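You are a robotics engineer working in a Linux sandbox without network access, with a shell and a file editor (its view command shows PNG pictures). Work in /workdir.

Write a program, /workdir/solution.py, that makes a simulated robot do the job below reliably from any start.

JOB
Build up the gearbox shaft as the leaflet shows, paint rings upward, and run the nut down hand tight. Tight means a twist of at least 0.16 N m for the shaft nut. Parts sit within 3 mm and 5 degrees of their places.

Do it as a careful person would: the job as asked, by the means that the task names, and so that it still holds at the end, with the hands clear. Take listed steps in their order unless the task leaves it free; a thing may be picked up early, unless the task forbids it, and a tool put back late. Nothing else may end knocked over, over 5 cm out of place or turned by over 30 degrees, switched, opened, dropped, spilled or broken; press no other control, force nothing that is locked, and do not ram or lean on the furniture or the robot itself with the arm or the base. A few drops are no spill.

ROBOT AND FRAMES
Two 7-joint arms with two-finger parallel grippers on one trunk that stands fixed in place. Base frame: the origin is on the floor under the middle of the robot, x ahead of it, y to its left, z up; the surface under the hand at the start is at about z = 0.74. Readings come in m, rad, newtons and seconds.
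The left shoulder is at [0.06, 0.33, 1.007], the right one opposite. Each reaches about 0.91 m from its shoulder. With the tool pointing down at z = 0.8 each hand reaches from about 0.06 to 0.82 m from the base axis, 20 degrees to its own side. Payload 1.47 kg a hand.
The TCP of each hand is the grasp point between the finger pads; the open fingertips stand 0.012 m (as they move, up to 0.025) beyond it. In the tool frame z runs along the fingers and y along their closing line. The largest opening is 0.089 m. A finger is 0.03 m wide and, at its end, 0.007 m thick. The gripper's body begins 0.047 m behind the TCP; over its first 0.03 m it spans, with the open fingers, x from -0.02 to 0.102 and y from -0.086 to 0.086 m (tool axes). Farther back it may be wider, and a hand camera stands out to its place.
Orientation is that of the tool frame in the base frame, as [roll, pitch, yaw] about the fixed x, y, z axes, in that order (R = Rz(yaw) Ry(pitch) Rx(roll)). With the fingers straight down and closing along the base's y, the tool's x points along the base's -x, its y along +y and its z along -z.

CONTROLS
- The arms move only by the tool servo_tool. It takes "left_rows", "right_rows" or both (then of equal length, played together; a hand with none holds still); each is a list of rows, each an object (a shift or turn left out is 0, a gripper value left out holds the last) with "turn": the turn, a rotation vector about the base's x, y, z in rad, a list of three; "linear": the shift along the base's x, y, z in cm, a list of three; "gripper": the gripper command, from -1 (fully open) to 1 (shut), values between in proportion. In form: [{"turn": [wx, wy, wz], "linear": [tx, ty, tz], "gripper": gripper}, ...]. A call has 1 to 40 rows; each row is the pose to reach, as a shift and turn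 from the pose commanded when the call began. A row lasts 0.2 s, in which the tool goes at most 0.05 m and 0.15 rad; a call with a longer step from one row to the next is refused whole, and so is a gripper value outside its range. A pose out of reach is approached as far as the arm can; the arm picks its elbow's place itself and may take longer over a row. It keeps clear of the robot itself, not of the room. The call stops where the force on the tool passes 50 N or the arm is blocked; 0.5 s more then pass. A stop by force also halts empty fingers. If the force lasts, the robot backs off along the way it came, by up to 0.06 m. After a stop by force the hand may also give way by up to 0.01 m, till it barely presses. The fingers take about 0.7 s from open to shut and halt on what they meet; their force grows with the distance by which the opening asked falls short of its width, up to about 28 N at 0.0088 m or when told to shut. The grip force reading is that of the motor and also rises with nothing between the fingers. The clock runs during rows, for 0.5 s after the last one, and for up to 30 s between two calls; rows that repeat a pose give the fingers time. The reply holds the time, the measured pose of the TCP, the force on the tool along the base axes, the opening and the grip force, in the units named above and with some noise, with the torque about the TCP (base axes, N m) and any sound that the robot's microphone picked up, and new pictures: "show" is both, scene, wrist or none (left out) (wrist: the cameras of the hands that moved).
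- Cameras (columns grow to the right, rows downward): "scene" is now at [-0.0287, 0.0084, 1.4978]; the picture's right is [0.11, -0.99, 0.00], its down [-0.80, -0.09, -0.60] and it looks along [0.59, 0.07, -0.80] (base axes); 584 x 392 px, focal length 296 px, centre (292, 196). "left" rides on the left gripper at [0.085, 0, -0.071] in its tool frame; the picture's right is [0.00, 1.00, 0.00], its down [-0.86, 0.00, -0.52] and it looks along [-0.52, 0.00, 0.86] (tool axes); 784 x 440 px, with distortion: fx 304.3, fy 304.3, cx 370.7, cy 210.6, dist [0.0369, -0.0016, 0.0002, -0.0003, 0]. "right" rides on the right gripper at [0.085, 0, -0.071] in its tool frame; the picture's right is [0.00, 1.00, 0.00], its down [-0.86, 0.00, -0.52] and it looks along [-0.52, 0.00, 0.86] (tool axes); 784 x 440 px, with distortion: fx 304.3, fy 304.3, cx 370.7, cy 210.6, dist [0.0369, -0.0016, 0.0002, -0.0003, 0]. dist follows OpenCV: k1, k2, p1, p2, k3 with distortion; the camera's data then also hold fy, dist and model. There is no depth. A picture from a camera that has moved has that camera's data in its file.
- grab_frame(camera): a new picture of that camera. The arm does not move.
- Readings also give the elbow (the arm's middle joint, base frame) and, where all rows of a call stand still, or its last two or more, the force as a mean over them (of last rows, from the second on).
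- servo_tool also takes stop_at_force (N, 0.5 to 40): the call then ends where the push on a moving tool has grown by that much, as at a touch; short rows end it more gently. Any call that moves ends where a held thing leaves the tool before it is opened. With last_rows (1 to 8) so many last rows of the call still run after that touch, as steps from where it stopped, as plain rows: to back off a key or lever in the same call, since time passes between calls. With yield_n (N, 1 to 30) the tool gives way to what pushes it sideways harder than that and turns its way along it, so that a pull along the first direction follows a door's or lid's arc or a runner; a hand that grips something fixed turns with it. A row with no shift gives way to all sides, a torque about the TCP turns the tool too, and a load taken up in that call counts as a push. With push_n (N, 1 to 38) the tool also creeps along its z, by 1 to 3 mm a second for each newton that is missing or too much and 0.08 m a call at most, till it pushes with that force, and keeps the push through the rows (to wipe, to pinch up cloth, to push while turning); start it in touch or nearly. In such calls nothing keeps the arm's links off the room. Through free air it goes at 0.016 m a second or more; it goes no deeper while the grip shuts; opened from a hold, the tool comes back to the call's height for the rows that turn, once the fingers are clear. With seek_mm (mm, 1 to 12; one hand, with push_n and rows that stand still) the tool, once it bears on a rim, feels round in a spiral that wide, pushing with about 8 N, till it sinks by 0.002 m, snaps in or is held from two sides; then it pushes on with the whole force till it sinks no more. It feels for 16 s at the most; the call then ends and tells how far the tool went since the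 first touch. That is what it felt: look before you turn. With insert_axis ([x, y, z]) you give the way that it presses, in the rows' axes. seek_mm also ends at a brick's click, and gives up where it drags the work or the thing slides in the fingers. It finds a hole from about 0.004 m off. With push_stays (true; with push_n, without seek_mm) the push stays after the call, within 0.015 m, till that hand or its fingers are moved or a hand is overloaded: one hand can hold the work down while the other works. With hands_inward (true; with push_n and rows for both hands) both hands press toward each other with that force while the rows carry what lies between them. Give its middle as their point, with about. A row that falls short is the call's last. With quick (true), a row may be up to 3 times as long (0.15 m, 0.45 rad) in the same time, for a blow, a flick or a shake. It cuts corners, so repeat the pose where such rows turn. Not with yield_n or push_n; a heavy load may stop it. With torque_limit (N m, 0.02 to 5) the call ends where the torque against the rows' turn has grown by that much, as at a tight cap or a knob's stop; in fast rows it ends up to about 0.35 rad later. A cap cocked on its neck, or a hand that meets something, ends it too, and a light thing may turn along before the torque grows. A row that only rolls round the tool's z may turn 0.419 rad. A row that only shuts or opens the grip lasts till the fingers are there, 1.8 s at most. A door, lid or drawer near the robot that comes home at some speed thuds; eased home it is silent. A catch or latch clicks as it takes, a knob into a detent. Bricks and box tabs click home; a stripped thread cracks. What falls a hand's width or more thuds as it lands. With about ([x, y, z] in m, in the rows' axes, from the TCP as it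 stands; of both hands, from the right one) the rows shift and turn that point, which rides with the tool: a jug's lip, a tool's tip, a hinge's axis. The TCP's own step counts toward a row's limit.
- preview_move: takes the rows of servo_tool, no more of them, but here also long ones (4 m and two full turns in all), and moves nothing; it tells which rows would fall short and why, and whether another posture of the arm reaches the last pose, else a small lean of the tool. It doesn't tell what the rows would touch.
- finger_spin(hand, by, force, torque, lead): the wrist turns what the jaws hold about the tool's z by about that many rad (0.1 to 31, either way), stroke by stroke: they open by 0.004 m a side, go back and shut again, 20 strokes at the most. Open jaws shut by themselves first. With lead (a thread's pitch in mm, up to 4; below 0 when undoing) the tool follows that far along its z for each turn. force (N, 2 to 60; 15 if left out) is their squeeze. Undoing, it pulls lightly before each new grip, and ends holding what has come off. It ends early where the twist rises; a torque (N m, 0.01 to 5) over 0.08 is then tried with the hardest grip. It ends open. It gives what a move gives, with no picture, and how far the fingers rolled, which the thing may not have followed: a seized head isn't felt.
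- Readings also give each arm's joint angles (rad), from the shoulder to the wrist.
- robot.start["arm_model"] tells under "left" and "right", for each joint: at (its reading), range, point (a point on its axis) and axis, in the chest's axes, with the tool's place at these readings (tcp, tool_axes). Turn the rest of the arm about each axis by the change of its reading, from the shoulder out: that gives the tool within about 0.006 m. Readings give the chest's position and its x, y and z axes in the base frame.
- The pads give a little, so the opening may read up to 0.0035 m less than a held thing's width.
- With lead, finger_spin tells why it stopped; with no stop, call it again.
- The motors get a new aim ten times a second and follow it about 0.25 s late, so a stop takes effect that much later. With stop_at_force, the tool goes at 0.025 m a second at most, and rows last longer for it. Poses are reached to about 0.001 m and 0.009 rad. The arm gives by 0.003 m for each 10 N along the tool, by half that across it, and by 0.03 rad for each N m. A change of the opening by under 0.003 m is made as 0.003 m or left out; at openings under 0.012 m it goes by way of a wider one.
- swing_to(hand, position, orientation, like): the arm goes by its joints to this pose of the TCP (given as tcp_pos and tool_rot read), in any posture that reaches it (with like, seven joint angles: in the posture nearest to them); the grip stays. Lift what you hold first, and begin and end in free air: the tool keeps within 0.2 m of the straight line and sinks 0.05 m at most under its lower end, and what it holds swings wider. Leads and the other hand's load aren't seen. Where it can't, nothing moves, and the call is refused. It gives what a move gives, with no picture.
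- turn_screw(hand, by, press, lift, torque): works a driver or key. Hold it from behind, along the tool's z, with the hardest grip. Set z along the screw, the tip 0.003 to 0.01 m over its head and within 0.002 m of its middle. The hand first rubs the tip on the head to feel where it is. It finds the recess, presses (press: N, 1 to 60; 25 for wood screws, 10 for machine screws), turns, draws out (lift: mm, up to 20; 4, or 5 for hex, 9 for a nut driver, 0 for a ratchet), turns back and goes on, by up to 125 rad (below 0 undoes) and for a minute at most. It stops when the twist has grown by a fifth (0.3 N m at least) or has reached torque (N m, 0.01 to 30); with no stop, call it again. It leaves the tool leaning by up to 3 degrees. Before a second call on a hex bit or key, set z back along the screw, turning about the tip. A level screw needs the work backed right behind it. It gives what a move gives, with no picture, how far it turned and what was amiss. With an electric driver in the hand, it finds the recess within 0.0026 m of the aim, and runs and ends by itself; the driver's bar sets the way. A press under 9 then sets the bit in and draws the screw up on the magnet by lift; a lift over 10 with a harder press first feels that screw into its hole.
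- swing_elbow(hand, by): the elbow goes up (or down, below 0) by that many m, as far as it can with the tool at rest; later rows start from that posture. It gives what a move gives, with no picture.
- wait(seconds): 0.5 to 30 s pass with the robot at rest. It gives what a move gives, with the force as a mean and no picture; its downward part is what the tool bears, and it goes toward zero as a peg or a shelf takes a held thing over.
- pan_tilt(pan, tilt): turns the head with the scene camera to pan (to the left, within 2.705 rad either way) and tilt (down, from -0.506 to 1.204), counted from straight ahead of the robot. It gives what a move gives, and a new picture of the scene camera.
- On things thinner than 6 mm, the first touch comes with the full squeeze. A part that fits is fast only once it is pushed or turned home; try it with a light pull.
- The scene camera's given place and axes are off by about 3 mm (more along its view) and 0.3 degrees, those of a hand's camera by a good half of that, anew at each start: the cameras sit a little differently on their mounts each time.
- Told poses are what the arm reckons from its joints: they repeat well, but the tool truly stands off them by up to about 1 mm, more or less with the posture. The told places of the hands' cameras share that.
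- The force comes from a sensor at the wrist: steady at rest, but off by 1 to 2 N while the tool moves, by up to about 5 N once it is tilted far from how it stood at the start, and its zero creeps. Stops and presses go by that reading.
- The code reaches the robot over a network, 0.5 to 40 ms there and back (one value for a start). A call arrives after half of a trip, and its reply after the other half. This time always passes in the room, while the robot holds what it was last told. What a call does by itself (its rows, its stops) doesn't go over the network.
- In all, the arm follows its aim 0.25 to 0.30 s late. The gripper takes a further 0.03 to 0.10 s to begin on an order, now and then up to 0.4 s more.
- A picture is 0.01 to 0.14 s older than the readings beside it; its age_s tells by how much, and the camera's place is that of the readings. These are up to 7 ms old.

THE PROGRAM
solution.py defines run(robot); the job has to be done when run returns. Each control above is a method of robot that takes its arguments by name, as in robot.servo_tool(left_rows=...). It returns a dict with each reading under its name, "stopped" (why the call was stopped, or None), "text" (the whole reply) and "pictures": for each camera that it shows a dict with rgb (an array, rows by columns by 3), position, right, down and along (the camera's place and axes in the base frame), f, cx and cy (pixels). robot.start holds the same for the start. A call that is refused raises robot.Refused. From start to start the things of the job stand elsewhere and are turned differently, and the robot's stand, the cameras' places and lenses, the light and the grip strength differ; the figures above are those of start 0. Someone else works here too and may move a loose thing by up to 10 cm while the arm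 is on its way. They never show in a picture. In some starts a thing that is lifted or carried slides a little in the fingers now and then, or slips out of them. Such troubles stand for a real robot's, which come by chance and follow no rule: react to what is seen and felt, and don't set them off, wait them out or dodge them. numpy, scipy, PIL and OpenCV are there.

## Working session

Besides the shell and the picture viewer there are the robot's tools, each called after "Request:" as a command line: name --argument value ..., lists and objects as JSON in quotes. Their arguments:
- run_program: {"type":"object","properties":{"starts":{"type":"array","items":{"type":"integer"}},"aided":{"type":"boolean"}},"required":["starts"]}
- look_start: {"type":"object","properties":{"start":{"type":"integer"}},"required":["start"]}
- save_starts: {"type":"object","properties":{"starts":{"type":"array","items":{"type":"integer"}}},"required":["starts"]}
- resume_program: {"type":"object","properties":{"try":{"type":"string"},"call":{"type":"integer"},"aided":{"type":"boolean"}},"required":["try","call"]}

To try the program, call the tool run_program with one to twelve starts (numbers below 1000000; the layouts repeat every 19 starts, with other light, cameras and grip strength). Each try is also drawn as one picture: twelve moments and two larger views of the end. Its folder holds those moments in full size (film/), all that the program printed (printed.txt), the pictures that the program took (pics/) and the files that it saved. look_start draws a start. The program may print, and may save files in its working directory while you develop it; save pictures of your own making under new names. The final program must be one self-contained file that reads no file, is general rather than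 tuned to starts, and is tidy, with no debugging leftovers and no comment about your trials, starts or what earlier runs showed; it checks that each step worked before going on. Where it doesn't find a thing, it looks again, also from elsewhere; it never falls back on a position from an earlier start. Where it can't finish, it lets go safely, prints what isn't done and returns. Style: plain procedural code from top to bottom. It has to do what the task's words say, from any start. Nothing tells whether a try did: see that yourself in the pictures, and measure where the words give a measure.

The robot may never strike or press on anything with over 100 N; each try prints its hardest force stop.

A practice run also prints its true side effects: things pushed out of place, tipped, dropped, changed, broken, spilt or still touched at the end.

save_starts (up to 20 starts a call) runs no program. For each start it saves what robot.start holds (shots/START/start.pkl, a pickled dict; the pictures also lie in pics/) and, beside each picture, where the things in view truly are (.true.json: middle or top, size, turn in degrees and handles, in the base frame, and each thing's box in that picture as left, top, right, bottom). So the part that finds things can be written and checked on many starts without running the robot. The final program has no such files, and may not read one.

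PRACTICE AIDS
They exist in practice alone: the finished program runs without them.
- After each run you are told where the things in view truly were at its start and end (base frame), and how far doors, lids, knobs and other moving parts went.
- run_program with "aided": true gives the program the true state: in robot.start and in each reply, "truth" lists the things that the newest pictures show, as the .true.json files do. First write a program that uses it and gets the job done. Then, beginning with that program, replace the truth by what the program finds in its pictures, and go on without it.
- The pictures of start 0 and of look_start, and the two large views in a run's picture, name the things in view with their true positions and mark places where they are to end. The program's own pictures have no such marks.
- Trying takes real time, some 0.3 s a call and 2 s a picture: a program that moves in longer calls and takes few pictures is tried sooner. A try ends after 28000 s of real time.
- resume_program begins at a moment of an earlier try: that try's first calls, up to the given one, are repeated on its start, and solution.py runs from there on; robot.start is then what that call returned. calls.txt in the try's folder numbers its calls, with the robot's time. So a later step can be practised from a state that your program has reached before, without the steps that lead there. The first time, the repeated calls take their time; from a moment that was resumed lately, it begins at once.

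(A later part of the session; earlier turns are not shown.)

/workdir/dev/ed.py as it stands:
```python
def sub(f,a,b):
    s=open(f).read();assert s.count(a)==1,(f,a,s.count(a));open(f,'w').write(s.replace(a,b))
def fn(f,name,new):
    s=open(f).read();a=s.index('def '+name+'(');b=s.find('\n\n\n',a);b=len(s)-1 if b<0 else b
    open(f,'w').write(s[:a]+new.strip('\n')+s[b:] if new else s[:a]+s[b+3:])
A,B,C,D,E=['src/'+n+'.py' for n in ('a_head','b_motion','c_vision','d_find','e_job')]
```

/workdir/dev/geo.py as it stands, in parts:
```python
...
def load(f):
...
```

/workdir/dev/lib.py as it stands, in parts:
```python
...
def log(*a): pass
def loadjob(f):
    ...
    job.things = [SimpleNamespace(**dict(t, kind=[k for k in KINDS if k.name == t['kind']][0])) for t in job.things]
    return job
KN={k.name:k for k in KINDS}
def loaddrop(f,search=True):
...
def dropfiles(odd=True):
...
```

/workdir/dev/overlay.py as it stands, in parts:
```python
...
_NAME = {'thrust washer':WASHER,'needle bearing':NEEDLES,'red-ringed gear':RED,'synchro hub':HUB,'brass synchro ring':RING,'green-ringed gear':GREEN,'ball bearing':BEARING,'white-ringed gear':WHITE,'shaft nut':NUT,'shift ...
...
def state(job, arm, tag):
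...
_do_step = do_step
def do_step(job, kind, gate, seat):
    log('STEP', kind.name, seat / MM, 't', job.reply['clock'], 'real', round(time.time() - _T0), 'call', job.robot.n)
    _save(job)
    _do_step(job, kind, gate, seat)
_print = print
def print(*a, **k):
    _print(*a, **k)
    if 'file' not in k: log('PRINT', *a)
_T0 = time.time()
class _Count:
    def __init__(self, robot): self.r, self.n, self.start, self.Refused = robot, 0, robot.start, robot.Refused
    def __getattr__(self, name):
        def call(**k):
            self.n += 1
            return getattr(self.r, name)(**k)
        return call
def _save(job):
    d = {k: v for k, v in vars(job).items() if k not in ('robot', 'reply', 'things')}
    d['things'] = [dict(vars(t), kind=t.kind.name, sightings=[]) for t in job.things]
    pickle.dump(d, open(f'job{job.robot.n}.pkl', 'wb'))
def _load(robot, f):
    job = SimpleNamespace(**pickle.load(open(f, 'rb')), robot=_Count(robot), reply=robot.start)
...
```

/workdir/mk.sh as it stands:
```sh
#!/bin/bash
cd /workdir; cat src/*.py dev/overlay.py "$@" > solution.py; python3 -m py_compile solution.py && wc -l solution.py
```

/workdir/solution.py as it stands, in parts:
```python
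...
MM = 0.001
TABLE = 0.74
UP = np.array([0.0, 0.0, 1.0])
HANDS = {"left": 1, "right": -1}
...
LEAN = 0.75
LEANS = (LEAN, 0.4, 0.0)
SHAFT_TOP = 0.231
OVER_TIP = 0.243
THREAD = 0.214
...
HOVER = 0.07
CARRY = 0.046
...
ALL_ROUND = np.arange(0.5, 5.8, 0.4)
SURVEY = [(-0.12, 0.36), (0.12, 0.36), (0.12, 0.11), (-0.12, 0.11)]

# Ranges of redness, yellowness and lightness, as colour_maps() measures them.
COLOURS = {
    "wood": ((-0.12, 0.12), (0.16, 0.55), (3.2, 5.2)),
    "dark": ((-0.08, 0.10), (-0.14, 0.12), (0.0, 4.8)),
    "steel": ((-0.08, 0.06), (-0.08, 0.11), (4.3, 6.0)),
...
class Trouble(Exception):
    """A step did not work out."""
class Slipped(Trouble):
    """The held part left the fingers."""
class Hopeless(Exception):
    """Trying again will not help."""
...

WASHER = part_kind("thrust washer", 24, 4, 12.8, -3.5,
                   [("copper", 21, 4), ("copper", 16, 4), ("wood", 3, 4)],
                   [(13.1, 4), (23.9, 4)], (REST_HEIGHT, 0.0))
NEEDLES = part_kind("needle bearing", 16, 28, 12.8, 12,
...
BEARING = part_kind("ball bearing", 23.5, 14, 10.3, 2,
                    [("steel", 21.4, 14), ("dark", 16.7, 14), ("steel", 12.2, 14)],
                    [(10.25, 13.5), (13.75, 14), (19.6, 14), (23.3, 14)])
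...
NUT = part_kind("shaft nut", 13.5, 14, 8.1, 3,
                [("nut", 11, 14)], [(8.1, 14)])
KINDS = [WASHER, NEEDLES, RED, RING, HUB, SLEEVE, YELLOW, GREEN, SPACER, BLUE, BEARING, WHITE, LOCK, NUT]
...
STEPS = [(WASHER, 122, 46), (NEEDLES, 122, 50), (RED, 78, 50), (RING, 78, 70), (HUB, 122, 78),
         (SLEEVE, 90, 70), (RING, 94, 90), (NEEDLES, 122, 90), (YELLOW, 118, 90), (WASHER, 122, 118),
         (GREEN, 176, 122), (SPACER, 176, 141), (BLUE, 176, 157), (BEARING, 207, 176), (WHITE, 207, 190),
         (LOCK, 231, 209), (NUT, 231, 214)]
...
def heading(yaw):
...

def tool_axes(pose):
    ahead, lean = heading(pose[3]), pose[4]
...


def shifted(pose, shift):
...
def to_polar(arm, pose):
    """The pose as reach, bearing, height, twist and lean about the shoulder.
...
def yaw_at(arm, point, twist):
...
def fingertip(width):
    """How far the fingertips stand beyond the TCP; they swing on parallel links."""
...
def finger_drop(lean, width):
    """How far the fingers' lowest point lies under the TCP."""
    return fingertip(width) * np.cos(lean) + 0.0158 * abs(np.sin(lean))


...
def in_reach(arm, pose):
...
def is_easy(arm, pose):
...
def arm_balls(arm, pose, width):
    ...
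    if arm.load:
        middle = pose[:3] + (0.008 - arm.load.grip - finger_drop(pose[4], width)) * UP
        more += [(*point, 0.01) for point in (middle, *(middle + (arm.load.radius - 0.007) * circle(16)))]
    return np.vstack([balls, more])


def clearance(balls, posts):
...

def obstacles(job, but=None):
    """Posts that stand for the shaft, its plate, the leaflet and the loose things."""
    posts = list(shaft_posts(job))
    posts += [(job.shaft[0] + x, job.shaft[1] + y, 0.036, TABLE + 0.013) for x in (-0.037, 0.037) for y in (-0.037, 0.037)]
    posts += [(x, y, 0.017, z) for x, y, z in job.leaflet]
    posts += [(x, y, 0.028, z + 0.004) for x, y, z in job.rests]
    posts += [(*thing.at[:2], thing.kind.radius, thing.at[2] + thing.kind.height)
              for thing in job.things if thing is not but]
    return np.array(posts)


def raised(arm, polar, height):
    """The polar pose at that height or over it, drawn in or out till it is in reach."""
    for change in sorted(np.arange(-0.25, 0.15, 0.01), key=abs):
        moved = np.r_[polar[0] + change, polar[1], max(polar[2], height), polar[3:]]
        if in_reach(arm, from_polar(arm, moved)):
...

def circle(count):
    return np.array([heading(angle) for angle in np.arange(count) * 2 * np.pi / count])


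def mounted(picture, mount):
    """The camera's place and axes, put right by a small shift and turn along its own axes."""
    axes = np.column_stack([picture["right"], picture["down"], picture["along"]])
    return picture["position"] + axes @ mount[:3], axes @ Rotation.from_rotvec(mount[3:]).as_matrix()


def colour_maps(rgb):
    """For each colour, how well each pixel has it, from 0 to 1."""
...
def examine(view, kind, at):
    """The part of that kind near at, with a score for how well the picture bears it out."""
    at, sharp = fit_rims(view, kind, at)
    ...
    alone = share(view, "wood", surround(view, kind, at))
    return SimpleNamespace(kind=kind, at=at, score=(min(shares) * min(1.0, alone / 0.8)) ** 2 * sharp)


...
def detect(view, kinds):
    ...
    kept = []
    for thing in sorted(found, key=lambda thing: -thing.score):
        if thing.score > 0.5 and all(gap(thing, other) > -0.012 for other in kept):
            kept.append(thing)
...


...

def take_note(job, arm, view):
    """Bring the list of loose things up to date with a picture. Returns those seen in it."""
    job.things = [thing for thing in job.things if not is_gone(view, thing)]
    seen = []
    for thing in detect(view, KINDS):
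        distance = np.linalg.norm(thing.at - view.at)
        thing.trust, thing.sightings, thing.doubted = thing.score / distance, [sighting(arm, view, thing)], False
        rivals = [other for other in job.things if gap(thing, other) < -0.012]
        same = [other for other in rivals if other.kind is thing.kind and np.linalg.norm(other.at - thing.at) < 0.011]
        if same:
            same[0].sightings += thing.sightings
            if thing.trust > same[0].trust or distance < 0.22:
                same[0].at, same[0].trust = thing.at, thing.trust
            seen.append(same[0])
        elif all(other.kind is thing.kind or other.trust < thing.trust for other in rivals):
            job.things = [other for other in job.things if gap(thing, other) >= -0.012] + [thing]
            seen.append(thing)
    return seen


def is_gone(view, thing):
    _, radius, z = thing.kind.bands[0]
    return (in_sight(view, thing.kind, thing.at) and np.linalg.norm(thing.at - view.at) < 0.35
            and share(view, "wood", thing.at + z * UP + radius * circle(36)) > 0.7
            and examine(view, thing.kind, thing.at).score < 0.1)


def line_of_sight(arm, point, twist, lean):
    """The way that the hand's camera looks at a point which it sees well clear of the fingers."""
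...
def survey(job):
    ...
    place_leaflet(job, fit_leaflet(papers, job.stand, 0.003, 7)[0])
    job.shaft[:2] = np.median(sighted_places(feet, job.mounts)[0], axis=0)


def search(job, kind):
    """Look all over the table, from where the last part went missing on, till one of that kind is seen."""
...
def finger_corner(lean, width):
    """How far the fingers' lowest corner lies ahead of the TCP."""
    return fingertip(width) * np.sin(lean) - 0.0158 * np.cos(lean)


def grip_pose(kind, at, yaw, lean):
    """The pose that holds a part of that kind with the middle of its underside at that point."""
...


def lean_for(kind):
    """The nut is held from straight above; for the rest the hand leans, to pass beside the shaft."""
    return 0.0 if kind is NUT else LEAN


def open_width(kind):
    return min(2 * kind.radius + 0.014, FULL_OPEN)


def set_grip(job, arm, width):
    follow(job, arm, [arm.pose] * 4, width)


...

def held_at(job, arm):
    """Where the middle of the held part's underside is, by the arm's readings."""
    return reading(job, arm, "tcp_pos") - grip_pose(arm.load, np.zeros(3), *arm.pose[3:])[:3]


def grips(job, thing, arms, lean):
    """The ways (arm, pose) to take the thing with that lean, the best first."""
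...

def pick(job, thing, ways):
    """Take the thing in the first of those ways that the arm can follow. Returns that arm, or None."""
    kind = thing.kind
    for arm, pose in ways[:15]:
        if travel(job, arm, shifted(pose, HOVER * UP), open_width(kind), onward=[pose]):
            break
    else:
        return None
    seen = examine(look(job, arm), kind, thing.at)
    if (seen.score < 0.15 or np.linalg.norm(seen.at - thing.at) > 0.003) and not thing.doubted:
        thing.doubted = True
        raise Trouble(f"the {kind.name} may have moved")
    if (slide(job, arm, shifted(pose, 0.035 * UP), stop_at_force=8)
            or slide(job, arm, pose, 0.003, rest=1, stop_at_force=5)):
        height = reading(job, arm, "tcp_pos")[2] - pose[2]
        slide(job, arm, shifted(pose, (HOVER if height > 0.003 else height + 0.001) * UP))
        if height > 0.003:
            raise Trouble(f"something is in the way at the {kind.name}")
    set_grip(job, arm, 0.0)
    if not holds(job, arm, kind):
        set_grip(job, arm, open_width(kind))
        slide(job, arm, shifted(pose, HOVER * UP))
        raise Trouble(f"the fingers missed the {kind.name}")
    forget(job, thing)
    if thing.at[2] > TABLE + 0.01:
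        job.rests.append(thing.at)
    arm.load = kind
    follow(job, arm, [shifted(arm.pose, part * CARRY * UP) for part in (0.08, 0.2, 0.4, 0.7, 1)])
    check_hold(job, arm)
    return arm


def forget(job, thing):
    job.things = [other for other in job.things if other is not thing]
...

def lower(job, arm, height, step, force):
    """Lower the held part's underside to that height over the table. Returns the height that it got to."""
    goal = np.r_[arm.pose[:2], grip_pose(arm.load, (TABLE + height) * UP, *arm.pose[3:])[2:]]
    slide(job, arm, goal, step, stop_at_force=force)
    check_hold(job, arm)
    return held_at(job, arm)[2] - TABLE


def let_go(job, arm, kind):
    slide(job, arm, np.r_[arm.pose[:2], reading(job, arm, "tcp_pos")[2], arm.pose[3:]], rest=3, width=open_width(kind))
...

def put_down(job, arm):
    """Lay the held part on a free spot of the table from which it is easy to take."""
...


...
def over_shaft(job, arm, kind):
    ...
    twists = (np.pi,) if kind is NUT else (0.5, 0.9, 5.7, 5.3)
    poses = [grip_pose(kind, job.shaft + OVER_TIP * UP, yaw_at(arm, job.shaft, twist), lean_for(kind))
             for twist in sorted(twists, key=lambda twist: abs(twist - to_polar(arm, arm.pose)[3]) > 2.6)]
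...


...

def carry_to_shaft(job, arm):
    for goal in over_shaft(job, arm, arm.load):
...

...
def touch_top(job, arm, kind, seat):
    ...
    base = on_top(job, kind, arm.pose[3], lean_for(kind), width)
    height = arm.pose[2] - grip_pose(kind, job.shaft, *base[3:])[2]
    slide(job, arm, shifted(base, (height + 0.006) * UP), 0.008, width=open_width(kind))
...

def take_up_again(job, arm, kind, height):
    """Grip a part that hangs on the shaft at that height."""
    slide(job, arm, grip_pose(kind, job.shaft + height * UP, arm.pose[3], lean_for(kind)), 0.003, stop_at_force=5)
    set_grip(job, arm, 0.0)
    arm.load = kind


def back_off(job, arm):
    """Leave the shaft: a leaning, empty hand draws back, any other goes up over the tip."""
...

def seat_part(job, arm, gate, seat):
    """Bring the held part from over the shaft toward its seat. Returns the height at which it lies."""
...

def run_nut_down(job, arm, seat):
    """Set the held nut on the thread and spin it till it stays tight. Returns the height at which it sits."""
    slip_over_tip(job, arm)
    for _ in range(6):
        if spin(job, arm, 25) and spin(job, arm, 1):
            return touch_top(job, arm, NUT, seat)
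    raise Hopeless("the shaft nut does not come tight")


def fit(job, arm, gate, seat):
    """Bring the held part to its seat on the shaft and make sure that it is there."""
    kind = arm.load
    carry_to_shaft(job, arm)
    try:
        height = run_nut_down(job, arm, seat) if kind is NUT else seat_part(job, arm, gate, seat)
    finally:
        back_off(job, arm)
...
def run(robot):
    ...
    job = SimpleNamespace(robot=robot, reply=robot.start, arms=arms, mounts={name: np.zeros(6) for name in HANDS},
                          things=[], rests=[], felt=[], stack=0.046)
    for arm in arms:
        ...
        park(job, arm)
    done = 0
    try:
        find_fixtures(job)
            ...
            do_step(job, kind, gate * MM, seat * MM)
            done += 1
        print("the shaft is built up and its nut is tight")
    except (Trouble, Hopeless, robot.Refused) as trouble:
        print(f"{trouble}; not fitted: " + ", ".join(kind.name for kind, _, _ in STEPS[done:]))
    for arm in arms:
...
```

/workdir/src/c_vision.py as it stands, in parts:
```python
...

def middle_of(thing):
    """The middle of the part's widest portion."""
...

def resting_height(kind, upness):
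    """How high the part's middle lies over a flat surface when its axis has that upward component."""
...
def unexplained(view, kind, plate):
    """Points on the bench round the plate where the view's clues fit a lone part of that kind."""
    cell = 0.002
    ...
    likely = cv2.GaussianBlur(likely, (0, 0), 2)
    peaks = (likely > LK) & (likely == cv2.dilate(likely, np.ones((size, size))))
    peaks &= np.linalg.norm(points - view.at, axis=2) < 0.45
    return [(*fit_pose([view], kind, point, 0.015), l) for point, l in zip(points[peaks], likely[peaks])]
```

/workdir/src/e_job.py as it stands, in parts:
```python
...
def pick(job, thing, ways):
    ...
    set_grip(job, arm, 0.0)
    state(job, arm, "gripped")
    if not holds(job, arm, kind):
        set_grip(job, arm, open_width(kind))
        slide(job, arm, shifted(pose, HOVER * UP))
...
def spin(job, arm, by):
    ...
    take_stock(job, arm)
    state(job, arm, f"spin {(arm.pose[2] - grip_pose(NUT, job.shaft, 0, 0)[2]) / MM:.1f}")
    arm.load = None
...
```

```bash
cd /workdir && python3 - <<'E'
exec(open('dev/ed.py').read())
# ---- head
sub(A,'LEANS = (LEAN, 0.4, 0.0)\n','LEANS = np.linspace(-0.9, LEAN, 12)\n')
sub(A,'(-0.12, 0.11)]\n','''(-0.12, 0.11)]
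FARTHER = [(0.0, 0.1), (-0.1, 0.55), (0.15, 0.55), (0.32, 0.35)]

# Each search for a missing part: the camera's distance, the hand's first twist, and the least match worth a closer look.
SEARCHES = [(0.33, 0.5, 0.35), (0.27, 2.1, 0.2), (0.3, 3.7, 0.2)]
''')
sub(A,'''

WASHER = part_kind''','''

def loose(kind, at, axis=UP, trust=100.0):
    """A loose part, with the middle of its underside at that point. A doubted one needs views from several sides."""
    return SimpleNamespace(kind=kind, at=at, axis=axis, angle=0.0, trust=trust, sightings=[], doubted=True)


def middle_of(thing):
    """The middle of the part's widest portion."""
    return thing.at + thing.kind.waist * thing.axis


def lies_flat(thing):
    return thing.axis[2] == 1


def resting_height(kind, upness):
    """How high the part's middle lies over a flat surface when its axis has that upward component."""
    rim = kind.radius * np.sqrt(np.clip(1 - upness ** 2, 0, 1)) + kind.half * abs(upness)
    return np.maximum(rim, np.maximum(kind.waist * upness, (kind.waist - kind.height) * upness))


WASHER = part_kind''')
fn(C,'middle_of','');fn(C,'resting_height','');fn(C,'circle','');fn(C,'across','')
sub(B,'def tool_axes(','''def circle(count):
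    angles = np.arange(count) * 2 * np.pi / count
    return np.column_stack([np.cos(angles), np.sin(angles), np.zeros(count)])


def across(axis):
    """Two directions square to that one and to each other."""
    return np.linalg.svd([axis])[2][1:]


def tool_axes(''')
# ---- motion
sub(B,'''        middle = pose[:3] + (0.008 - arm.load.grip - finger_drop(pose[4], width)) * UP
        more += [(*point, 0.01) for point in (middle, *(middle + (arm.load.radius - 0.007) * circle(16)))]
''','''        middle, axis = arm.hold @ tool_axes(pose).T
        spokes = (arm.load.radius - 0.007) * np.vstack([UP, circle(16)])[:, :2] @ across(axis)
        more += [(*point, 0.01) for point in pose[:3] + middle + (0.008 - arm.load.waist) * axis + spokes]
''')
fn(B,'obstacles','''
def obstacles(job, but=None):
    """Posts that stand for the shaft, its plate with the four bolts, the leaflet, the rests and the loose things."""
    posts = list(shaft_posts(job))
    posts += [(*(job.shaft[:2] + 0.024 * np.array(cell)), 0.014, TABLE + (0.017 if abs(np.prod(cell)) == 4 else 0.012))
              for cell in product(range(-2, 3), repeat=2)]
    posts += [(x, y, 0.017, z) for x, y, z in job.leaflet]
    posts += [(x, y, 0.028, z + 0.004) for x, y, z in job.rests]
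    for thing in job.things:
        if thing is not but:
            kind, (x, y, z) = thing.kind, middle_of(thing)
            radius = np.hypot(kind.radius, kind.half * np.hypot(*thing.axis[:2]))
            posts.append((x, y, radius, z + resting_height(kind, -thing.axis[2])))
    return np.array(posts)
''')
# ---- vision
sub(C,'''    return SimpleNamespace(kind=kind, at=at, score=(min(shares) * min(1.0, alone / 0.8)) ** 2 * sharp)''',
'''    return loose(kind, at, trust=(min(shares) * min(1.0, alone / 0.8)) ** 2 * sharp)''')
sub(C,"near at, with a score for how well the picture bears it out.","near at, trusted as far as the picture bears it out.")
sub(C,"-thing.score","-thing.trust");sub(C,"thing.score > 0.5","thing.trust > 0.5")
sub(C,'''fit a lone part of that kind."""''','''fit a lone part of that kind, and how well."""''')
sub(C,"likely > LK","likely > 0.12")
sub(C,'''    return [(*fit_pose([view], kind, point, 0.015), l) for point, l in zip(points[peaks], likely[peaks])]''',
'''    return sorted(((point, fit_pose([view], kind, point, 0.015)[2]) for point in points[peaks]), key=lambda hit: -hit[1])''')
# ---- find
fn(D,'take_note','''
def take_note(job, arm, view):
    """Bring the list of loose things up to date with a picture. Returns those seen in it.

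    Of each kind, only as many stay listed as are left to fit.
    """
    things, seen = [thing for thing in job.things if not is_gone(view, thing)], []
    for thing in detect(view, [kind for kind in KINDS if kind in job.todo]):
        distance = np.linalg.norm(thing.at - view.at)
        thing.trust, thing.sightings = thing.trust / distance, [sighting(arm, view, thing)]
        rivals = [other for other in things if gap(thing, other) < -0.012]
        same = [other for other in rivals if other.kind is thing.kind and np.linalg.norm(other.at - thing.at) < 0.011]
        if same:
            same[0].sightings += thing.sightings
            if thing.trust > same[0].trust or distance < 0.22:
                same[0].at, same[0].trust = thing.at, thing.trust
            seen.append(same[0])
        elif all(other.kind is thing.kind or other.trust < thing.trust for other in rivals):
            things = [other for other in things if gap(thing, other) >= -0.012] + [thing]
    things.sort(key=lambda thing: (thing.doubted, -thing.trust))
    kinds = [thing.kind for thing in things]
    job.things = [thing for k, thing in enumerate(things) if kinds[:k].count(thing.kind) < job.todo.count(thing.kind)]
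    return seen


def forget(job, thing):
    job.things = [other for other in job.things if other is not thing]
''')
fn(E,'forget','')
fn(D,'is_gone','''
def is_gone(view, thing):
    _, radius, z = thing.kind.bands[0]
    return (lies_flat(thing) and in_sight(view, thing.kind, thing.at) and np.linalg.norm(thing.at - view.at) < 0.35
            and share(view, "wood", thing.at + z * UP + radius * circle(36)) > 0.7
            and examine(view, thing.kind, thing.at).trust < 0.1)
''')
sub(D,'''    job.shaft[:2] = np.median(sighted_places(feet, job.mounts)[0], axis=0)
''','''    job.shaft[:2] = np.median(sighted_places(feet, job.mounts)[0], axis=0)
    for thing in job.things:
        thing.doubted = False
''')
fn(D,'search','')
open(D,'a').write('''

def mark_clues(job, view, kind):
    """Rate each pixel from -1 to 1 for showing the sought part; what other things explain counts for little."""
    unclaimed = SimpleNamespace(at=view.at, axes=view.axes, picture=view.picture, free=np.ones_like(view.free))
    hide(unclaimed, [np.r_[thing.at + z * thing.axis, 0.9 * thing.kind.radius] for thing in job.things
                     if thing.kind is not kind or not thing.doubted for z in (0, thing.kind.height)])
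    hide(unclaimed, [np.r_[point, 0.014] for point in job.leaflet] + [np.r_[rest, 0.027] for rest in job.rests])
    view.clues = (skin_map(view, kind) * (1.2 + 0.8 * unclaimed.free) - 1) * view.free


def inspect(job, thing):
    """Measure from several sides where and how the thing lies. Returns whether it is there."""
    kind, views = thing.kind, views_around(job, middle_of(thing))
    thing.doubted = True
    if len(views) < 2:
        return False
    for view in views:
        mark_clues(job, view, kind)
    middle, axis, match = fit_pose(views, kind, middle_of(thing), 0.02)
    log("inspect", kind.name, len(views), (middle - job.shaft) / MM, axis, round(float(match), 2), [round(float(paint_vote(view, kind, middle, axis)), 2) for view in views if kind.is_gear])
    if match < 0.2:
        return False
    if (sum(paint_vote(view, kind, middle, axis) for view in views) if kind.is_gear else axis[2]) < 0:
        axis = -axis
    for level in kind.levels:
        flat = TABLE + level + resting_height(kind, np.sign(axis[2]))
        if abs(axis[2]) > np.cos(0.15) and abs(middle[2] - flat) < 0.0028:
            middle[2], axis = flat, np.sign(axis[2]) * UP
    thing.at, thing.axis = middle - kind.waist * axis, axis
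    thing.angle = nut_angle(views[0], thing)
    return True


def locate(job, kind):
    """A part of that kind, freshly measured, or None if one of that kind is missing."""
    listed = [thing for thing in job.things if thing.kind is kind]
    if len(listed) < job.todo.count(kind):
        return None
    thing = max(listed, key=lambda thing: thing.doubted)
    if not thing.doubted and close_look(job, thing):
        return thing
    if any(other is thing for other in job.things) and inspect(job, thing):
        return thing
    forget(job, thing)
    job.last_seen = thing.at
    return None


def search(job, kind, distance, twist, least_match):
    """Look all over the bench for a missing part, from where it was last seen on. Returns it, or None."""
    spots = [job.shaft + [x, side * y, 0] for x, y in SURVEY + FARTHER for side in HANDS.values()]
    twists, tried = sorted(ALL_ROUND, key=lambda other: abs(other - twist)), []
    for spot in [job.last_seen] + sorted(spots, key=lambda spot: np.linalg.norm(spot - job.last_seen)):
        for arm in nearest_first(job, spot):
            view = go_and_look(job, arm, spot, distance, twists)
            if view:
                break
        else:
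            continue
        take_note(job, arm, view)
        mark_clues(job, view, kind)
        suspects = [thing for thing in job.things if thing.kind is kind and thing.doubted]
        suspects += [loose(kind, point - kind.waist * heading(0), heading(0))
                     for point, match in unexplained(view, kind, job.shaft) if match > least_match]
        for thing in suspects:
            forget(job, thing)
            if all(np.linalg.norm(middle_of(thing) - point) > 0.02 for point in tried):
                tried.append(middle_of(thing))
                job.things.append(thing)
                if inspect(job, thing):
                    return thing
                forget(job, thing)
    return None
''')
# ---- job
fn(E,'holds','''
def grasp(job, arm, thing):
    """Shut the fingers on the thing; if they don't meet its width, open them again. Returns whether they hold it."""
    kind = thing.kind
    set_grip(job, arm, 0.0)
    state(job, arm, "gripped")
    if -0.0037 < opening(job, arm) - 2 * kind.radius < (0.005 if kind is NUT else 0.0015):
        arm.load, arm.hold = kind, np.array([middle_of(thing) - arm.pose[:3], thing.axis]) @ tool_axes(arm.pose)
    else:
        set_grip(job, arm, open_width(kind))
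    return bool(arm.load)
''')
fn(E,'held_at','''
def held_at(job, arm):
    """Where the held part's lowest point is, under its middle, by the arm's readings."""
    middle, axis = arm.hold @ tool_axes(arm.pose).T
    return reading(job, arm, "tcp_pos") + middle - resting_height(arm.load, axis[2].round(2)) * UP
''')
fn(E,'grips','''
def can_work_at(arm, pose):
    return is_easy(arm, pose) and is_easy(arm, shifted(pose, HOVER * UP))


def grips(job, thing):
    """The ways (arm, pose) to take the thing as it is held for fitting, the best first."""
    kind, posts, rated = thing.kind, obstacles(job, thing), []
    yaws = thing.angle + np.arange(0.5, 6) * np.pi / 3 if kind is NUT else np.arange(36) * np.pi / 18
    for arm, yaw in product(fitting_arms(job, kind), yaws):
        pose = grip_pose(kind, thing.at, yaw)
        if lies_flat(thing) and can_work_at(arm, pose):
            room = clearance(empty_hand(arm, pose, kind), posts)
            reach, _, _, twist, _ = to_polar(arm, pose)
            if room > 0.003:
                rated.append((abs(twist - (np.pi if kind is NUT else 0.7)) + 6 * reach - 250 * min(room, 0.012), arm, pose))
    return [(arm, pose) for _, arm, pose in sorted(rated, key=lambda way: way[0])]


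def empty_hand(arm, pose, kind):
    """Balls that fill the arm when its hand is open for such a part."""
    return arm_balls(SimpleNamespace(shoulder=arm.shoulder, load=None), pose, open_width(kind))


def laying(axis):
    """The lean for laying down a part with that axis in the tool frame, and the tilt that this leaves it with.

    One that the hand can't bring nearly upright is stood on its edge.
    """
    upright = np.arctan2(-axis[0], -axis[2])
    lean = np.clip(upright, LEANS[0], LEANS[-1])
    if abs(upright - lean) > 0.5:
        lean = np.clip(upright - np.sign(upright) * ON_EDGE, LEANS[0], LEANS[-1])
    return lean, upright - lean


def turning_holds(thing, yaw):
    """Poses with that yaw from which the thing can be laid upright, or first on its edge, each with a merit."""
    kind, middle = thing.kind, middle_of(thing)
    for lean, aside, shy in product(LEANS, (0.0, -0.005, 0.005, -0.01, 0.01), (0.0, 0.003, 0.006, 0.01)):
        axes = tool_axes([0, 0, 0, yaw, lean])
        axis = thing.axis @ axes
        last_lean, tilt = laying(axis)
        miss = abs(tilt) if abs(tilt) < 1 or thing.axis[2] > -0.3 else 5 * abs(abs(tilt) - ON_EDGE)
        heights = ((lean, middle[2] - TABLE - MM), (last_lean, resting_height(kind, np.cos(tilt)) + MM))
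        depth = min(0.012, *((z + aside * np.sin(a) - PAD * abs(np.sin(a))) / np.cos(a) for a, z in heights)) - shy
        line = np.linspace(-1, 1, 9) * kind.half
        bite = np.minimum(depth - line * axis[2], PAD - abs(aside + line * axis[0])).clip(0, 0.006)
        if miss < 0.5 and bite.max() > 0.002:
            tcp = middle - axes @ [aside, 0, fingertip(2 * kind.radius) - depth]
            yield 200 * (bite.max() + bite.mean()) - 4 * miss - 5 * abs(axis[1]), np.r_[tcp, yaw, lean]


def turning_grips(job, thing):
    """The ways (arm, pose) to take the thing so as to lay it down anew, the best first."""
    yaws = np.arctan2(thing.axis[1], thing.axis[0]) + np.arange(24) * np.pi / 12
    holds = [hold for yaw in yaws if abs(thing.axis @ heading(yaw + np.pi / 2)) < 0.2 for hold in turning_holds(thing, yaw)]
    rated = []
    for arm, (merit, pose) in product(job.arms, holds):
        reach, _, _, twist, lean = to_polar(arm, pose)
        rated.append((2 * reach + abs(lean) - 0.8 * lean * np.cos(twist) - merit, arm, pose))
    posts, ways = obstacles(job, thing), {}
    for _, arm, pose in sorted(rated, key=lambda way: way[0]):
        if len(ways) < 15 and (arm.name, *pose[3:]) not in ways and can_work_at(arm, pose):
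            balls = empty_hand(arm, pose, thing.kind)
            if (balls[:, 2] - balls[:, 3]).min() > TABLE + MM and clearance(balls, posts) > MM:
                ways[(arm.name, *pose[3:])] = arm, pose
    return list(ways.values())
''')
sub(A,'PITCH =','PAD = 0.0158\nON_EDGE = 1.53\nPITCH =')
sub(B,'0.0158 * abs','PAD * abs');sub(E,'0.0158 * np.cos','PAD * np.cos')
fn(E,'lean_for','')
fn(E,'grip_pose','''
def lean_for(kind):
    """The nut is held from straight above; for the rest the hand leans, to pass beside the shaft."""
    return 0.0 if kind is NUT else LEAN


def grip_pose(kind, at, yaw):
    """The pose that holds a part of that kind, for fitting, with the middle of its underside at that point."""
    width, lean = 2 * kind.radius, lean_for(kind)
    ahead = max(finger_corner(lean, width), 0.002) if lean else 0.0
    return np.r_[at - ahead * heading(yaw) + (kind.grip + finger_drop(lean, width)) * UP, yaw, lean]
''')
fn(E,'pick','''
def pick(job, thing, ways):
    """Take the thing in the first of those ways that the arm can follow. Returns that arm, or None."""
    kind = thing.kind
    for arm, pose in ways[:15]:
        if travel(job, arm, shifted(pose, HOVER * UP), open_width(kind), onward=[pose]):
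            break
    else:
        return None
    log("hover", arm.name, to_polar(arm, pose), (pose[:3] - job.shaft) / MM)
    if not thing.doubted:
        thing.doubted = True
        seen = examine(look(job, arm), kind, thing.at)
        log("  seen", (seen.at - thing.at)[:2] / MM, round(float(seen.trust), 2))
        if seen.trust < 0.15 or np.linalg.norm(seen.at - thing.at) > 0.003:
            raise Trouble(f"the {kind.name} may have moved")
    if (slide(job, arm, shifted(pose, 0.035 * UP), stop_at_force=8)
            or slide(job, arm, pose, 0.003, rest=1, stop_at_force=5)):
        height = reading(job, arm, "tcp_pos")[2] - pose[2]
        log("TOUCH", height / MM)
        slide(job, arm, shifted(pose, (HOVER if height > 0.003 else height + 0.001) * UP))
        if height > 0.003:
            raise Trouble(f"something is in the way at the {kind.name}")
    if not grasp(job, arm, thing):
        slide(job, arm, shifted(pose, HOVER * UP))
        raise Trouble(f"the fingers missed the {kind.name}")
    forget(job, thing)
    if lies_flat(thing) and thing.at[2] > TABLE + 0.01:
        job.rests.append(thing.at)
    follow(job, arm, [shifted(arm.pose, part * CARRY * UP) for part in (0.08, 0.2, 0.4, 0.7, 1)])
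    check_hold(job, arm)
    return arm
''')
sub(E,'middle_of(thing) - arm.pose[:3], thing.axis]) @ tool_axes(arm.pose)','middle_of(thing) - tcp, thing.axis]) @ tool_axes(arm.pose)')
sub(E,'''    state(job, arm, "gripped")
''','''    state(job, arm, "gripped")
    tcp = np.r_[arm.pose[:2], reading(job, arm, "tcp_pos")[2]]
''')
fn(E,'lower','''
def lower(job, arm, height, step, force):
    """Lower the held part's underside to that height over the table. Returns the height that it got to."""
    z = reading(job, arm, "tcp_pos")[2] + TABLE + height - held_at(job, arm)[2]
    slide(job, arm, np.r_[arm.pose[:2], z, arm.pose[3:]], step, stop_at_force=force)
    check_hold(job, arm)
    state(job, arm, f"lower {height / MM:.0f}: {(held_at(job, arm)[2] - TABLE) / MM:.1f}")
    return held_at(job, arm)[2] - TABLE
''')
fn(E,'put_down','''
def resting_places(job, arm):
    """Poses that lay the held part on a free spot from which it is easy to take, each with the part as it will lie."""
    kind, posts, (lean, tilt) = arm.load, obstacles(job), laying(arm.hold[1])
    spots = [job.shaft + [x, y, 0] for x in np.arange(-0.16, 0.13, 0.04) for y in np.arange(-0.48, 0.49, 0.04)]
    twists = sorted(ALL_ROUND, key=lambda twist: 0.2 * abs(twist - to_polar(arm, arm.pose)[3]) - lean * np.cos(twist))
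    for spot, twist in product(sorted(spots, key=lambda spot: np.linalg.norm(spot - arm.pose[:3])), twists[:5]):
        pose = np.r_[spot, yaw_at(arm, spot, twist), lean]
        pose = shifted(pose, resting_height(kind, np.cos(tilt)) * UP - tool_axes(pose) @ arm.hold[0])
        if (clearance(np.array([[*spot, kind.radius]]), posts) > 0.025 and can_work_at(arm, pose)
                and clearance(empty_hand(arm, pose, kind), posts) > 0.006):
            axis = UP if abs(tilt) < 1 else np.sign(tilt) * heading(pose[3])
            thing = loose(kind, spot + resting_height(kind, axis[2]) * UP - kind.waist * axis, axis, 0.0)
            if len(grips(job, thing) if lies_flat(thing) else turning_grips(job, thing)) > 2:
                yield pose, thing


def put_down(job, arm):
    for pose, thing in resting_places(job, arm):
        if travel(job, arm, shifted(pose, CARRY * UP), onward=[pose]):
            log("put", to_polar(arm, pose), (thing.at - job.shaft) / MM, thing.axis)
            lower(job, arm, 0.012, 0.005, 8)
            lower(job, arm, -0.005, 0.002, 4)
            let_go(job, arm, thing.kind)
            job.things.append(thing)
            slide(job, arm, shifted(pose, HOVER * UP))
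            return
    raise Trouble(f"there is no room to lay the {arm.load.name} down")
''')
fn(E,'fetch','''
def fetch(job, thing):
    """Lift the thing in the grip that it is fitted with. Returns the arm."""
    arm = pick(job, thing, grips(job, thing))
    if arm:
        return arm
    arm = pick(job, thing, turning_grips(job, thing))
    if not arm:
        raise Trouble(f"the {thing.kind.name} is out of reach")
    put_down(job, arm)
    raise Trouble(f"the {thing.kind.name} had to be laid down anew")
''')
sub(E,'yaw_at(arm, job.shaft, twist), lean_for(kind))','yaw_at(arm, job.shaft, twist))')
fn(E,'carry_to_shaft','''
def go_to_shaft(job, arm, kind):
    for goal in over_shaft(job, arm, kind):
        if travel(job, arm, goal, ways=low_routes(job, arm, goal) if arm.load else ()):
            return
    raise Trouble("there is no way to the shaft")
''')
sub(E,'grip_pose(kind, job.shaft, *base[3:])[2]','grip_pose(kind, job.shaft, 0)[2]')
sub(E,'grip_pose(NUT, job.shaft, 0, 0)','grip_pose(NUT, job.shaft, 0)')
fn(E,'take_up_again','''
def take_up_again(job, arm, kind, height):
    """Grip a part that hangs on the shaft at that height."""
    at = job.shaft + height * UP
    slide(job, arm, grip_pose(kind, at, arm.pose[3]), 0.003, stop_at_force=5)
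    if not grasp(job, arm, loose(kind, at)):
        raise Trouble(f"the fingers missed the {kind.name} on the shaft")
''')
fn(E,'seat_part','''
def seat_part(job, arm, kind, gate, seat):
    """Bring a part that is held over the shaft, or hangs on it, toward its seat. Returns the height at which it lies."""
    height, lowest = OVER_TIP if arm.load else touch_top(job, arm, kind, seat), 0.0
    for _ in range(3):
        if height < seat + 0.002:
            break
        try:
            if arm.load:
                slip_over_tip(job, arm)
            else:
                take_up_again(job, arm, kind, height)
                lower(job, arm, THREAD, 0.005, 20)
            landed, lowest = lead_down(job, arm, gate, seat), seat
        except Slipped as trouble:
            print(trouble)
            landed = False
        let_go(job, arm, kind)
        if kind is BEARING:
            return gate
        height = seat if landed else max(lowest, touch_top(job, arm, kind, seat))
    return height
''')
fn(E,'run_nut_down','''
def run_nut_down(job, arm, seat):
    """Set the nut on the thread and spin it till it stays tight. Returns the height at which it sits."""
    if arm.load:
        slip_over_tip(job, arm)
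    else:
        height = touch_top(job, arm, NUT, seat)
        if height < seat - 0.0025:
            return height
        take_up_again(job, arm, NUT, height)
    spy(job, arm, "down")
    for _ in range(6):
        if spin(job, arm, 25) and spin(job, arm, 1):
            return touch_top(job, arm, NUT, seat)
    raise Hopeless("the shaft nut does not come tight")
''')
sub(E,'''def fit(job, arm, gate, seat):
    """Bring the held part to its seat on the shaft and make sure that it is there."""
    kind = arm.load
    carry_to_shaft(job, arm)
''','''def fit(job, arm, kind, gate, seat):
    """Bring the part to its seat and make sure that it is there. An empty hand feels whether it fell over the shaft."""
    go_to_shaft(job, arm, kind)
''')
sub(E,'else seat_part(job, arm, gate, seat)','else seat_part(job, arm, kind, gate, seat)')
fn(E,'do_step','''
def do_step(job, kind, gate, seat):
    searches = list(SEARCHES)
    for _ in range(25):
        try:
            for arm in job.arms:
                if arm.load:
                    put_down(job, arm)
                if is_wound(job, arm):
                    park(job, arm)
            thing = locate(job, kind) or search(job, kind, *searches[0])
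            if thing:
                return fit(job, fetch(job, thing), kind, gate, seat)
            searches.pop(0)
            return fit(job, fitting_arms(job, kind)[0], kind, gate, seat)
        except (Trouble, job.robot.Refused) as trouble:
            print(trouble)
        if not searches:
            raise Hopeless(f"the {kind.name} is nowhere in sight")
    raise Hopeless(f"the {kind.name} could not be fitted")
''')
sub(E,'''    done = 0
''','');sub(E,'            done += 1\n','            job.todo.pop(0)\n');sub(E,'for kind, _, _ in STEPS[done:]','for kind in job.todo')
sub(E,'things=[], rests=[]','todo=[kind for kind, _, _ in STEPS], things=[], rests=[]')
O='dev/overlay.py'
sub(O,"('robot', 'reply', 'things')}\n","('robot', 'reply', 'things')}\n    d['todo'] = len(job.todo)\n")
sub(O,"    return job\n","    job.todo = [k for k, _, _ in STEPS[-job.todo:]]\n    return job\n")
E
cat > dev/x5.py <<'E'
# practice: lets parts fall from the high part of the carry
_RNG = np.random.default_rng(int(time.time()))
_DROPPED = set(); SHARE = 0.6
_go = go_to_shaft
def spy(job, arm, tag):
    if tag != 'over' or not arm.load: return
    r = job.robot.grab_frame(camera='scene'); at = held_at(job, arm)
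    for t in r.get('truth') or []:
        if _NAME.get(t['name']) is arm.load and np.linalg.norm(t['centre'] - at) < .05: log('   spy over off', (np.array(t['centre']) - at - arm.load.height / 2 * UP) / MM, 'tilt', t['tilt'])
def go_to_shaft(job, arm, kind):
    first = len(job.todo) not in _DROPPED; _DROPPED.add(len(job.todo))
    if not (first and arm.load and _RNG.random() < (0.9 if kind.is_gear else SHARE)): return _go(job, arm, kind)
    goal = over_shaft(job, arm, arm.load)[0]
    posts = obstacles(job); W = opening(job, arm)
    for poses in low_routes(job, arm, goal):
        if all(in_reach(arm, p) and clearance(arm_balls(arm, p, W), posts) > .007 for p in poses) and can_follow(job, arm, poses): break
    else: return _go(job, arm, kind)
    d = np.array([np.linalg.norm(p[:3] - goal[:3]) for p in poses])
    k = max(0, int(np.argmax(d < _RNG.uniform(0.05, 0.16))) - 1); k0 = max(0, k - 6)
    if k0 and follow(job, arm, poses[:k0]): check_hold(job, arm); raise Trouble('drop failed')
    rows = rows_for(arm, poses[k0:k + 4]); rows[k - k0]['gripper'] = -1.0
    job.reply = job.robot.servo_tool(**{arm.name + '_rows': rows + rows[-1:] * 3}); take_stock(job, arm)
    log('DROP', kind.name, (held_at(job, arm) - job.shaft) / MM, 'call', job.robot.n)
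    job.last_seen = np.r_[arm.pose[:2], TABLE]; arm.load = None; _save(job)
    raise Slipped('dropped')
_inspect = inspect
def inspect(job, thing):
    ok = _inspect(job, thing)
    T = [t for t in job.robot.truth or [] if _NAME.get(t['name']) is thing.kind and np.linalg.norm(t['centre'] - thing.at) < .06]
    log('   ->', ok, 'tilt', round(np.degrees(np.arccos(thing.axis[2]))), *(['true', T[0]['tilt'], 'err', (thing.at + thing.kind.height / 2 * thing.axis - T[0]['centre']) / MM] if T else ['none' if job.robot.truth else '?']), 'call', job.robot.n)
    return ok
def print(*a):
    log('PRINT', *a)
    if 'fitted' in str(a[0]) or 'built' in str(a[0]): _print(str(a[0])[:70])
E
python3 - <<'E'
exec(open('/workdir/dev/ed.py').read())
sub('/workdir/dev/overlay.py',"            return getattr(self.r, name)(**k)","            r = getattr(self.r, name)(**k)\n            if name == 'grab_frame': self.truth = r.get('truth')\n            return r")
E
./mk.sh dev/x5.py; python3 -m pyflakes solution.py 2>&1 | head
cat > dev/t.py <<'E'
exec(open('/workdir/dev/lib.py').read())
for k,f in enumerate(dropfiles(True)):
    job,kind,T,S,V=loaddrop(f,False);c=np.array(T['centre'])
    for t in job.things: t.axis=UP
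    views_around=lambda job,p:V
    th=loose(kind,np.r_[c[:2],TABLE]);job.things.append(th);ok=inspect(job,th);t0=time.time()
    g=grips(job,th);W=turning_grips(job,th);o=''
    if W:
        arm,pose=W[0];arm.pose=pose;arm.load=kind;arm.hold=np.array([middle_of(th)-pose[:3],th.axis])@tool_axes(pose);forget(job,th)
        p=next(resting_places(job,arm),None);o=(to_polar(arm,pose)[3:],(arm.hold[0]/MM).round(),p and to_polar(arm,p[0])[3:],p and p[1].axis[2])
    print(k,kind.name[:9],T['tilt'],ok,round(np.degrees(np.arccos(th.axis[2]))),len(g),len(W),*o,round(time.time()-t0,1))
E
python3 dev/t.py
```

```text
1555 solution.py
python3.13: No module named pyflakes
0 needle be 90 True 87 0 0 0.2
1 synchro r 180 True 0 13 15 [ 3.19 -0.  ] [ 5.  0. 19.] [ 3.3 -0. ] 1.0 0.4
2 shift sle 180 True 0 9 15 [ 3.2 -0. ] [5. 0. 9.] [ 3.3 -0. ] 1.0 0.5
3 yellow ge 13 True 19 0 15 [ 3.84 -0.45] [-5. -0.  6.] [ 3.3  -0.79] 1.0 0.4
4 green gea 0 True 10 0 15 [ 3.19 -0.  ] [-10.   0.  13.] [ 3.3  -0.17] 1.0 0.4
5 synchro r 6 True 8 0 15 [ 3.24 -0.  ] [-10.   0.  18.] [ 3.3  -0.14] 1.0 0.3
6 synchro h 16 True 9 0 15 [ 0.5 -0. ] [-10.   0.  16.] [ 0.51 -0.16] 1.0 0.4
7 shift sle 180 True 0 9 15 [ 3.22 -0.  ] [5. 0. 9.] [ 3.3 -0. ] 1.0 0.4
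8 synchro r 6 True 5 0 15 [ 3.15 -0.  ] [-10.  -0.  18.] [ 3.3  -0.09] 1.0 0.3
9 needle be 90 True 89 0 8 [5.56 0.75] [-0. -0. 19.] [ 3.3  -0.81] 1.0 0.1
10 lock wash 68 True 68 0 9 [ 3.07 -0.15] [10.  0. 20.] [5.69 0.75] 1.0 0.1
11 red gear 180 True 180 0 15 [ 2.74 -0.9 ] [-0. -0.  3.] [0.5  0.71] 0.0 0.6
12 needle be 90 True 88 0 4 [0.82 0.3 ] [-0.  0. 19.] [ 2.89 -0.9 ] 1.0 0.3
13 yellow ge 180 True 180 0 15 [0.36 0.75] [10. -0. 10.] [ 2.89 -0.86] -0.0 0.3
14 green gea 180 True 180 0 15 [ 3.14 -0.9 ] [-10.   0.  13.] [5.68 0.71] 0.0 0.4
15 shift sle 180 True 0 17 15 [ 0.39 -0.  ] [-5.  0.  9.] [ 0.5 -0. ] 1.0 0.5
16 needle be 90 True 89 0 0 0.2
17 yellow ge 180 True 178 0 15 [5.89 0.75] [-5. -0.  6.] [ 4.1  -0.88] -0.0 0.6
18 lock wash 180 True 0 2 14 [ 3.24 -0.  ] [10.  0. 23.] [ 3.3 -0. ] 1.0 0.6
19 synchro r 180 True 0 14 15 [ 2.77 -0.  ] [ 5. -0. 19.] [ 2.9 -0. ] 1.0 0.4
20 shift sle 171 True 9 0 15 [5.11 0.3 ] [5. 0. 9.] [5.3  0.14] 1.0 1.0
21 yellow ge 162 True 160 0 0 1.1
22 ball bear 37 True 7 0 15 [ 5.48 -0.  ] [10.  0. 16.] [5.71 0.11] 1.0 0.4
23 needle be 90 True 89 0 1 [3.86 0.15] [-0. -0. 13.] [ 3.3 -0.9] 1.0 0.1
24 synchro h 171 True 8 0 15 [ 2.53 -0.  ] [10.  0. 16.] [2.09 0.14] 1.0 0.4
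25 synchro r 165 True 14 0 15 [ 2.46 -0.15] [10.  0. 18.] [2.49 0.09] 1.0 0.2
26 needle be 90 True 89 0 0 0.0
27 lock wash 0 True 15 0 15 [ 2.85 -0.  ] [-10.   0.  23.] [ 2.9  -0.26] 1.0 0.2
28 synchro r 7 True 7 0 15 [1.1  0.15] [ 5. -0. 17.] [0.89 0.03] 1.0 0.4
```

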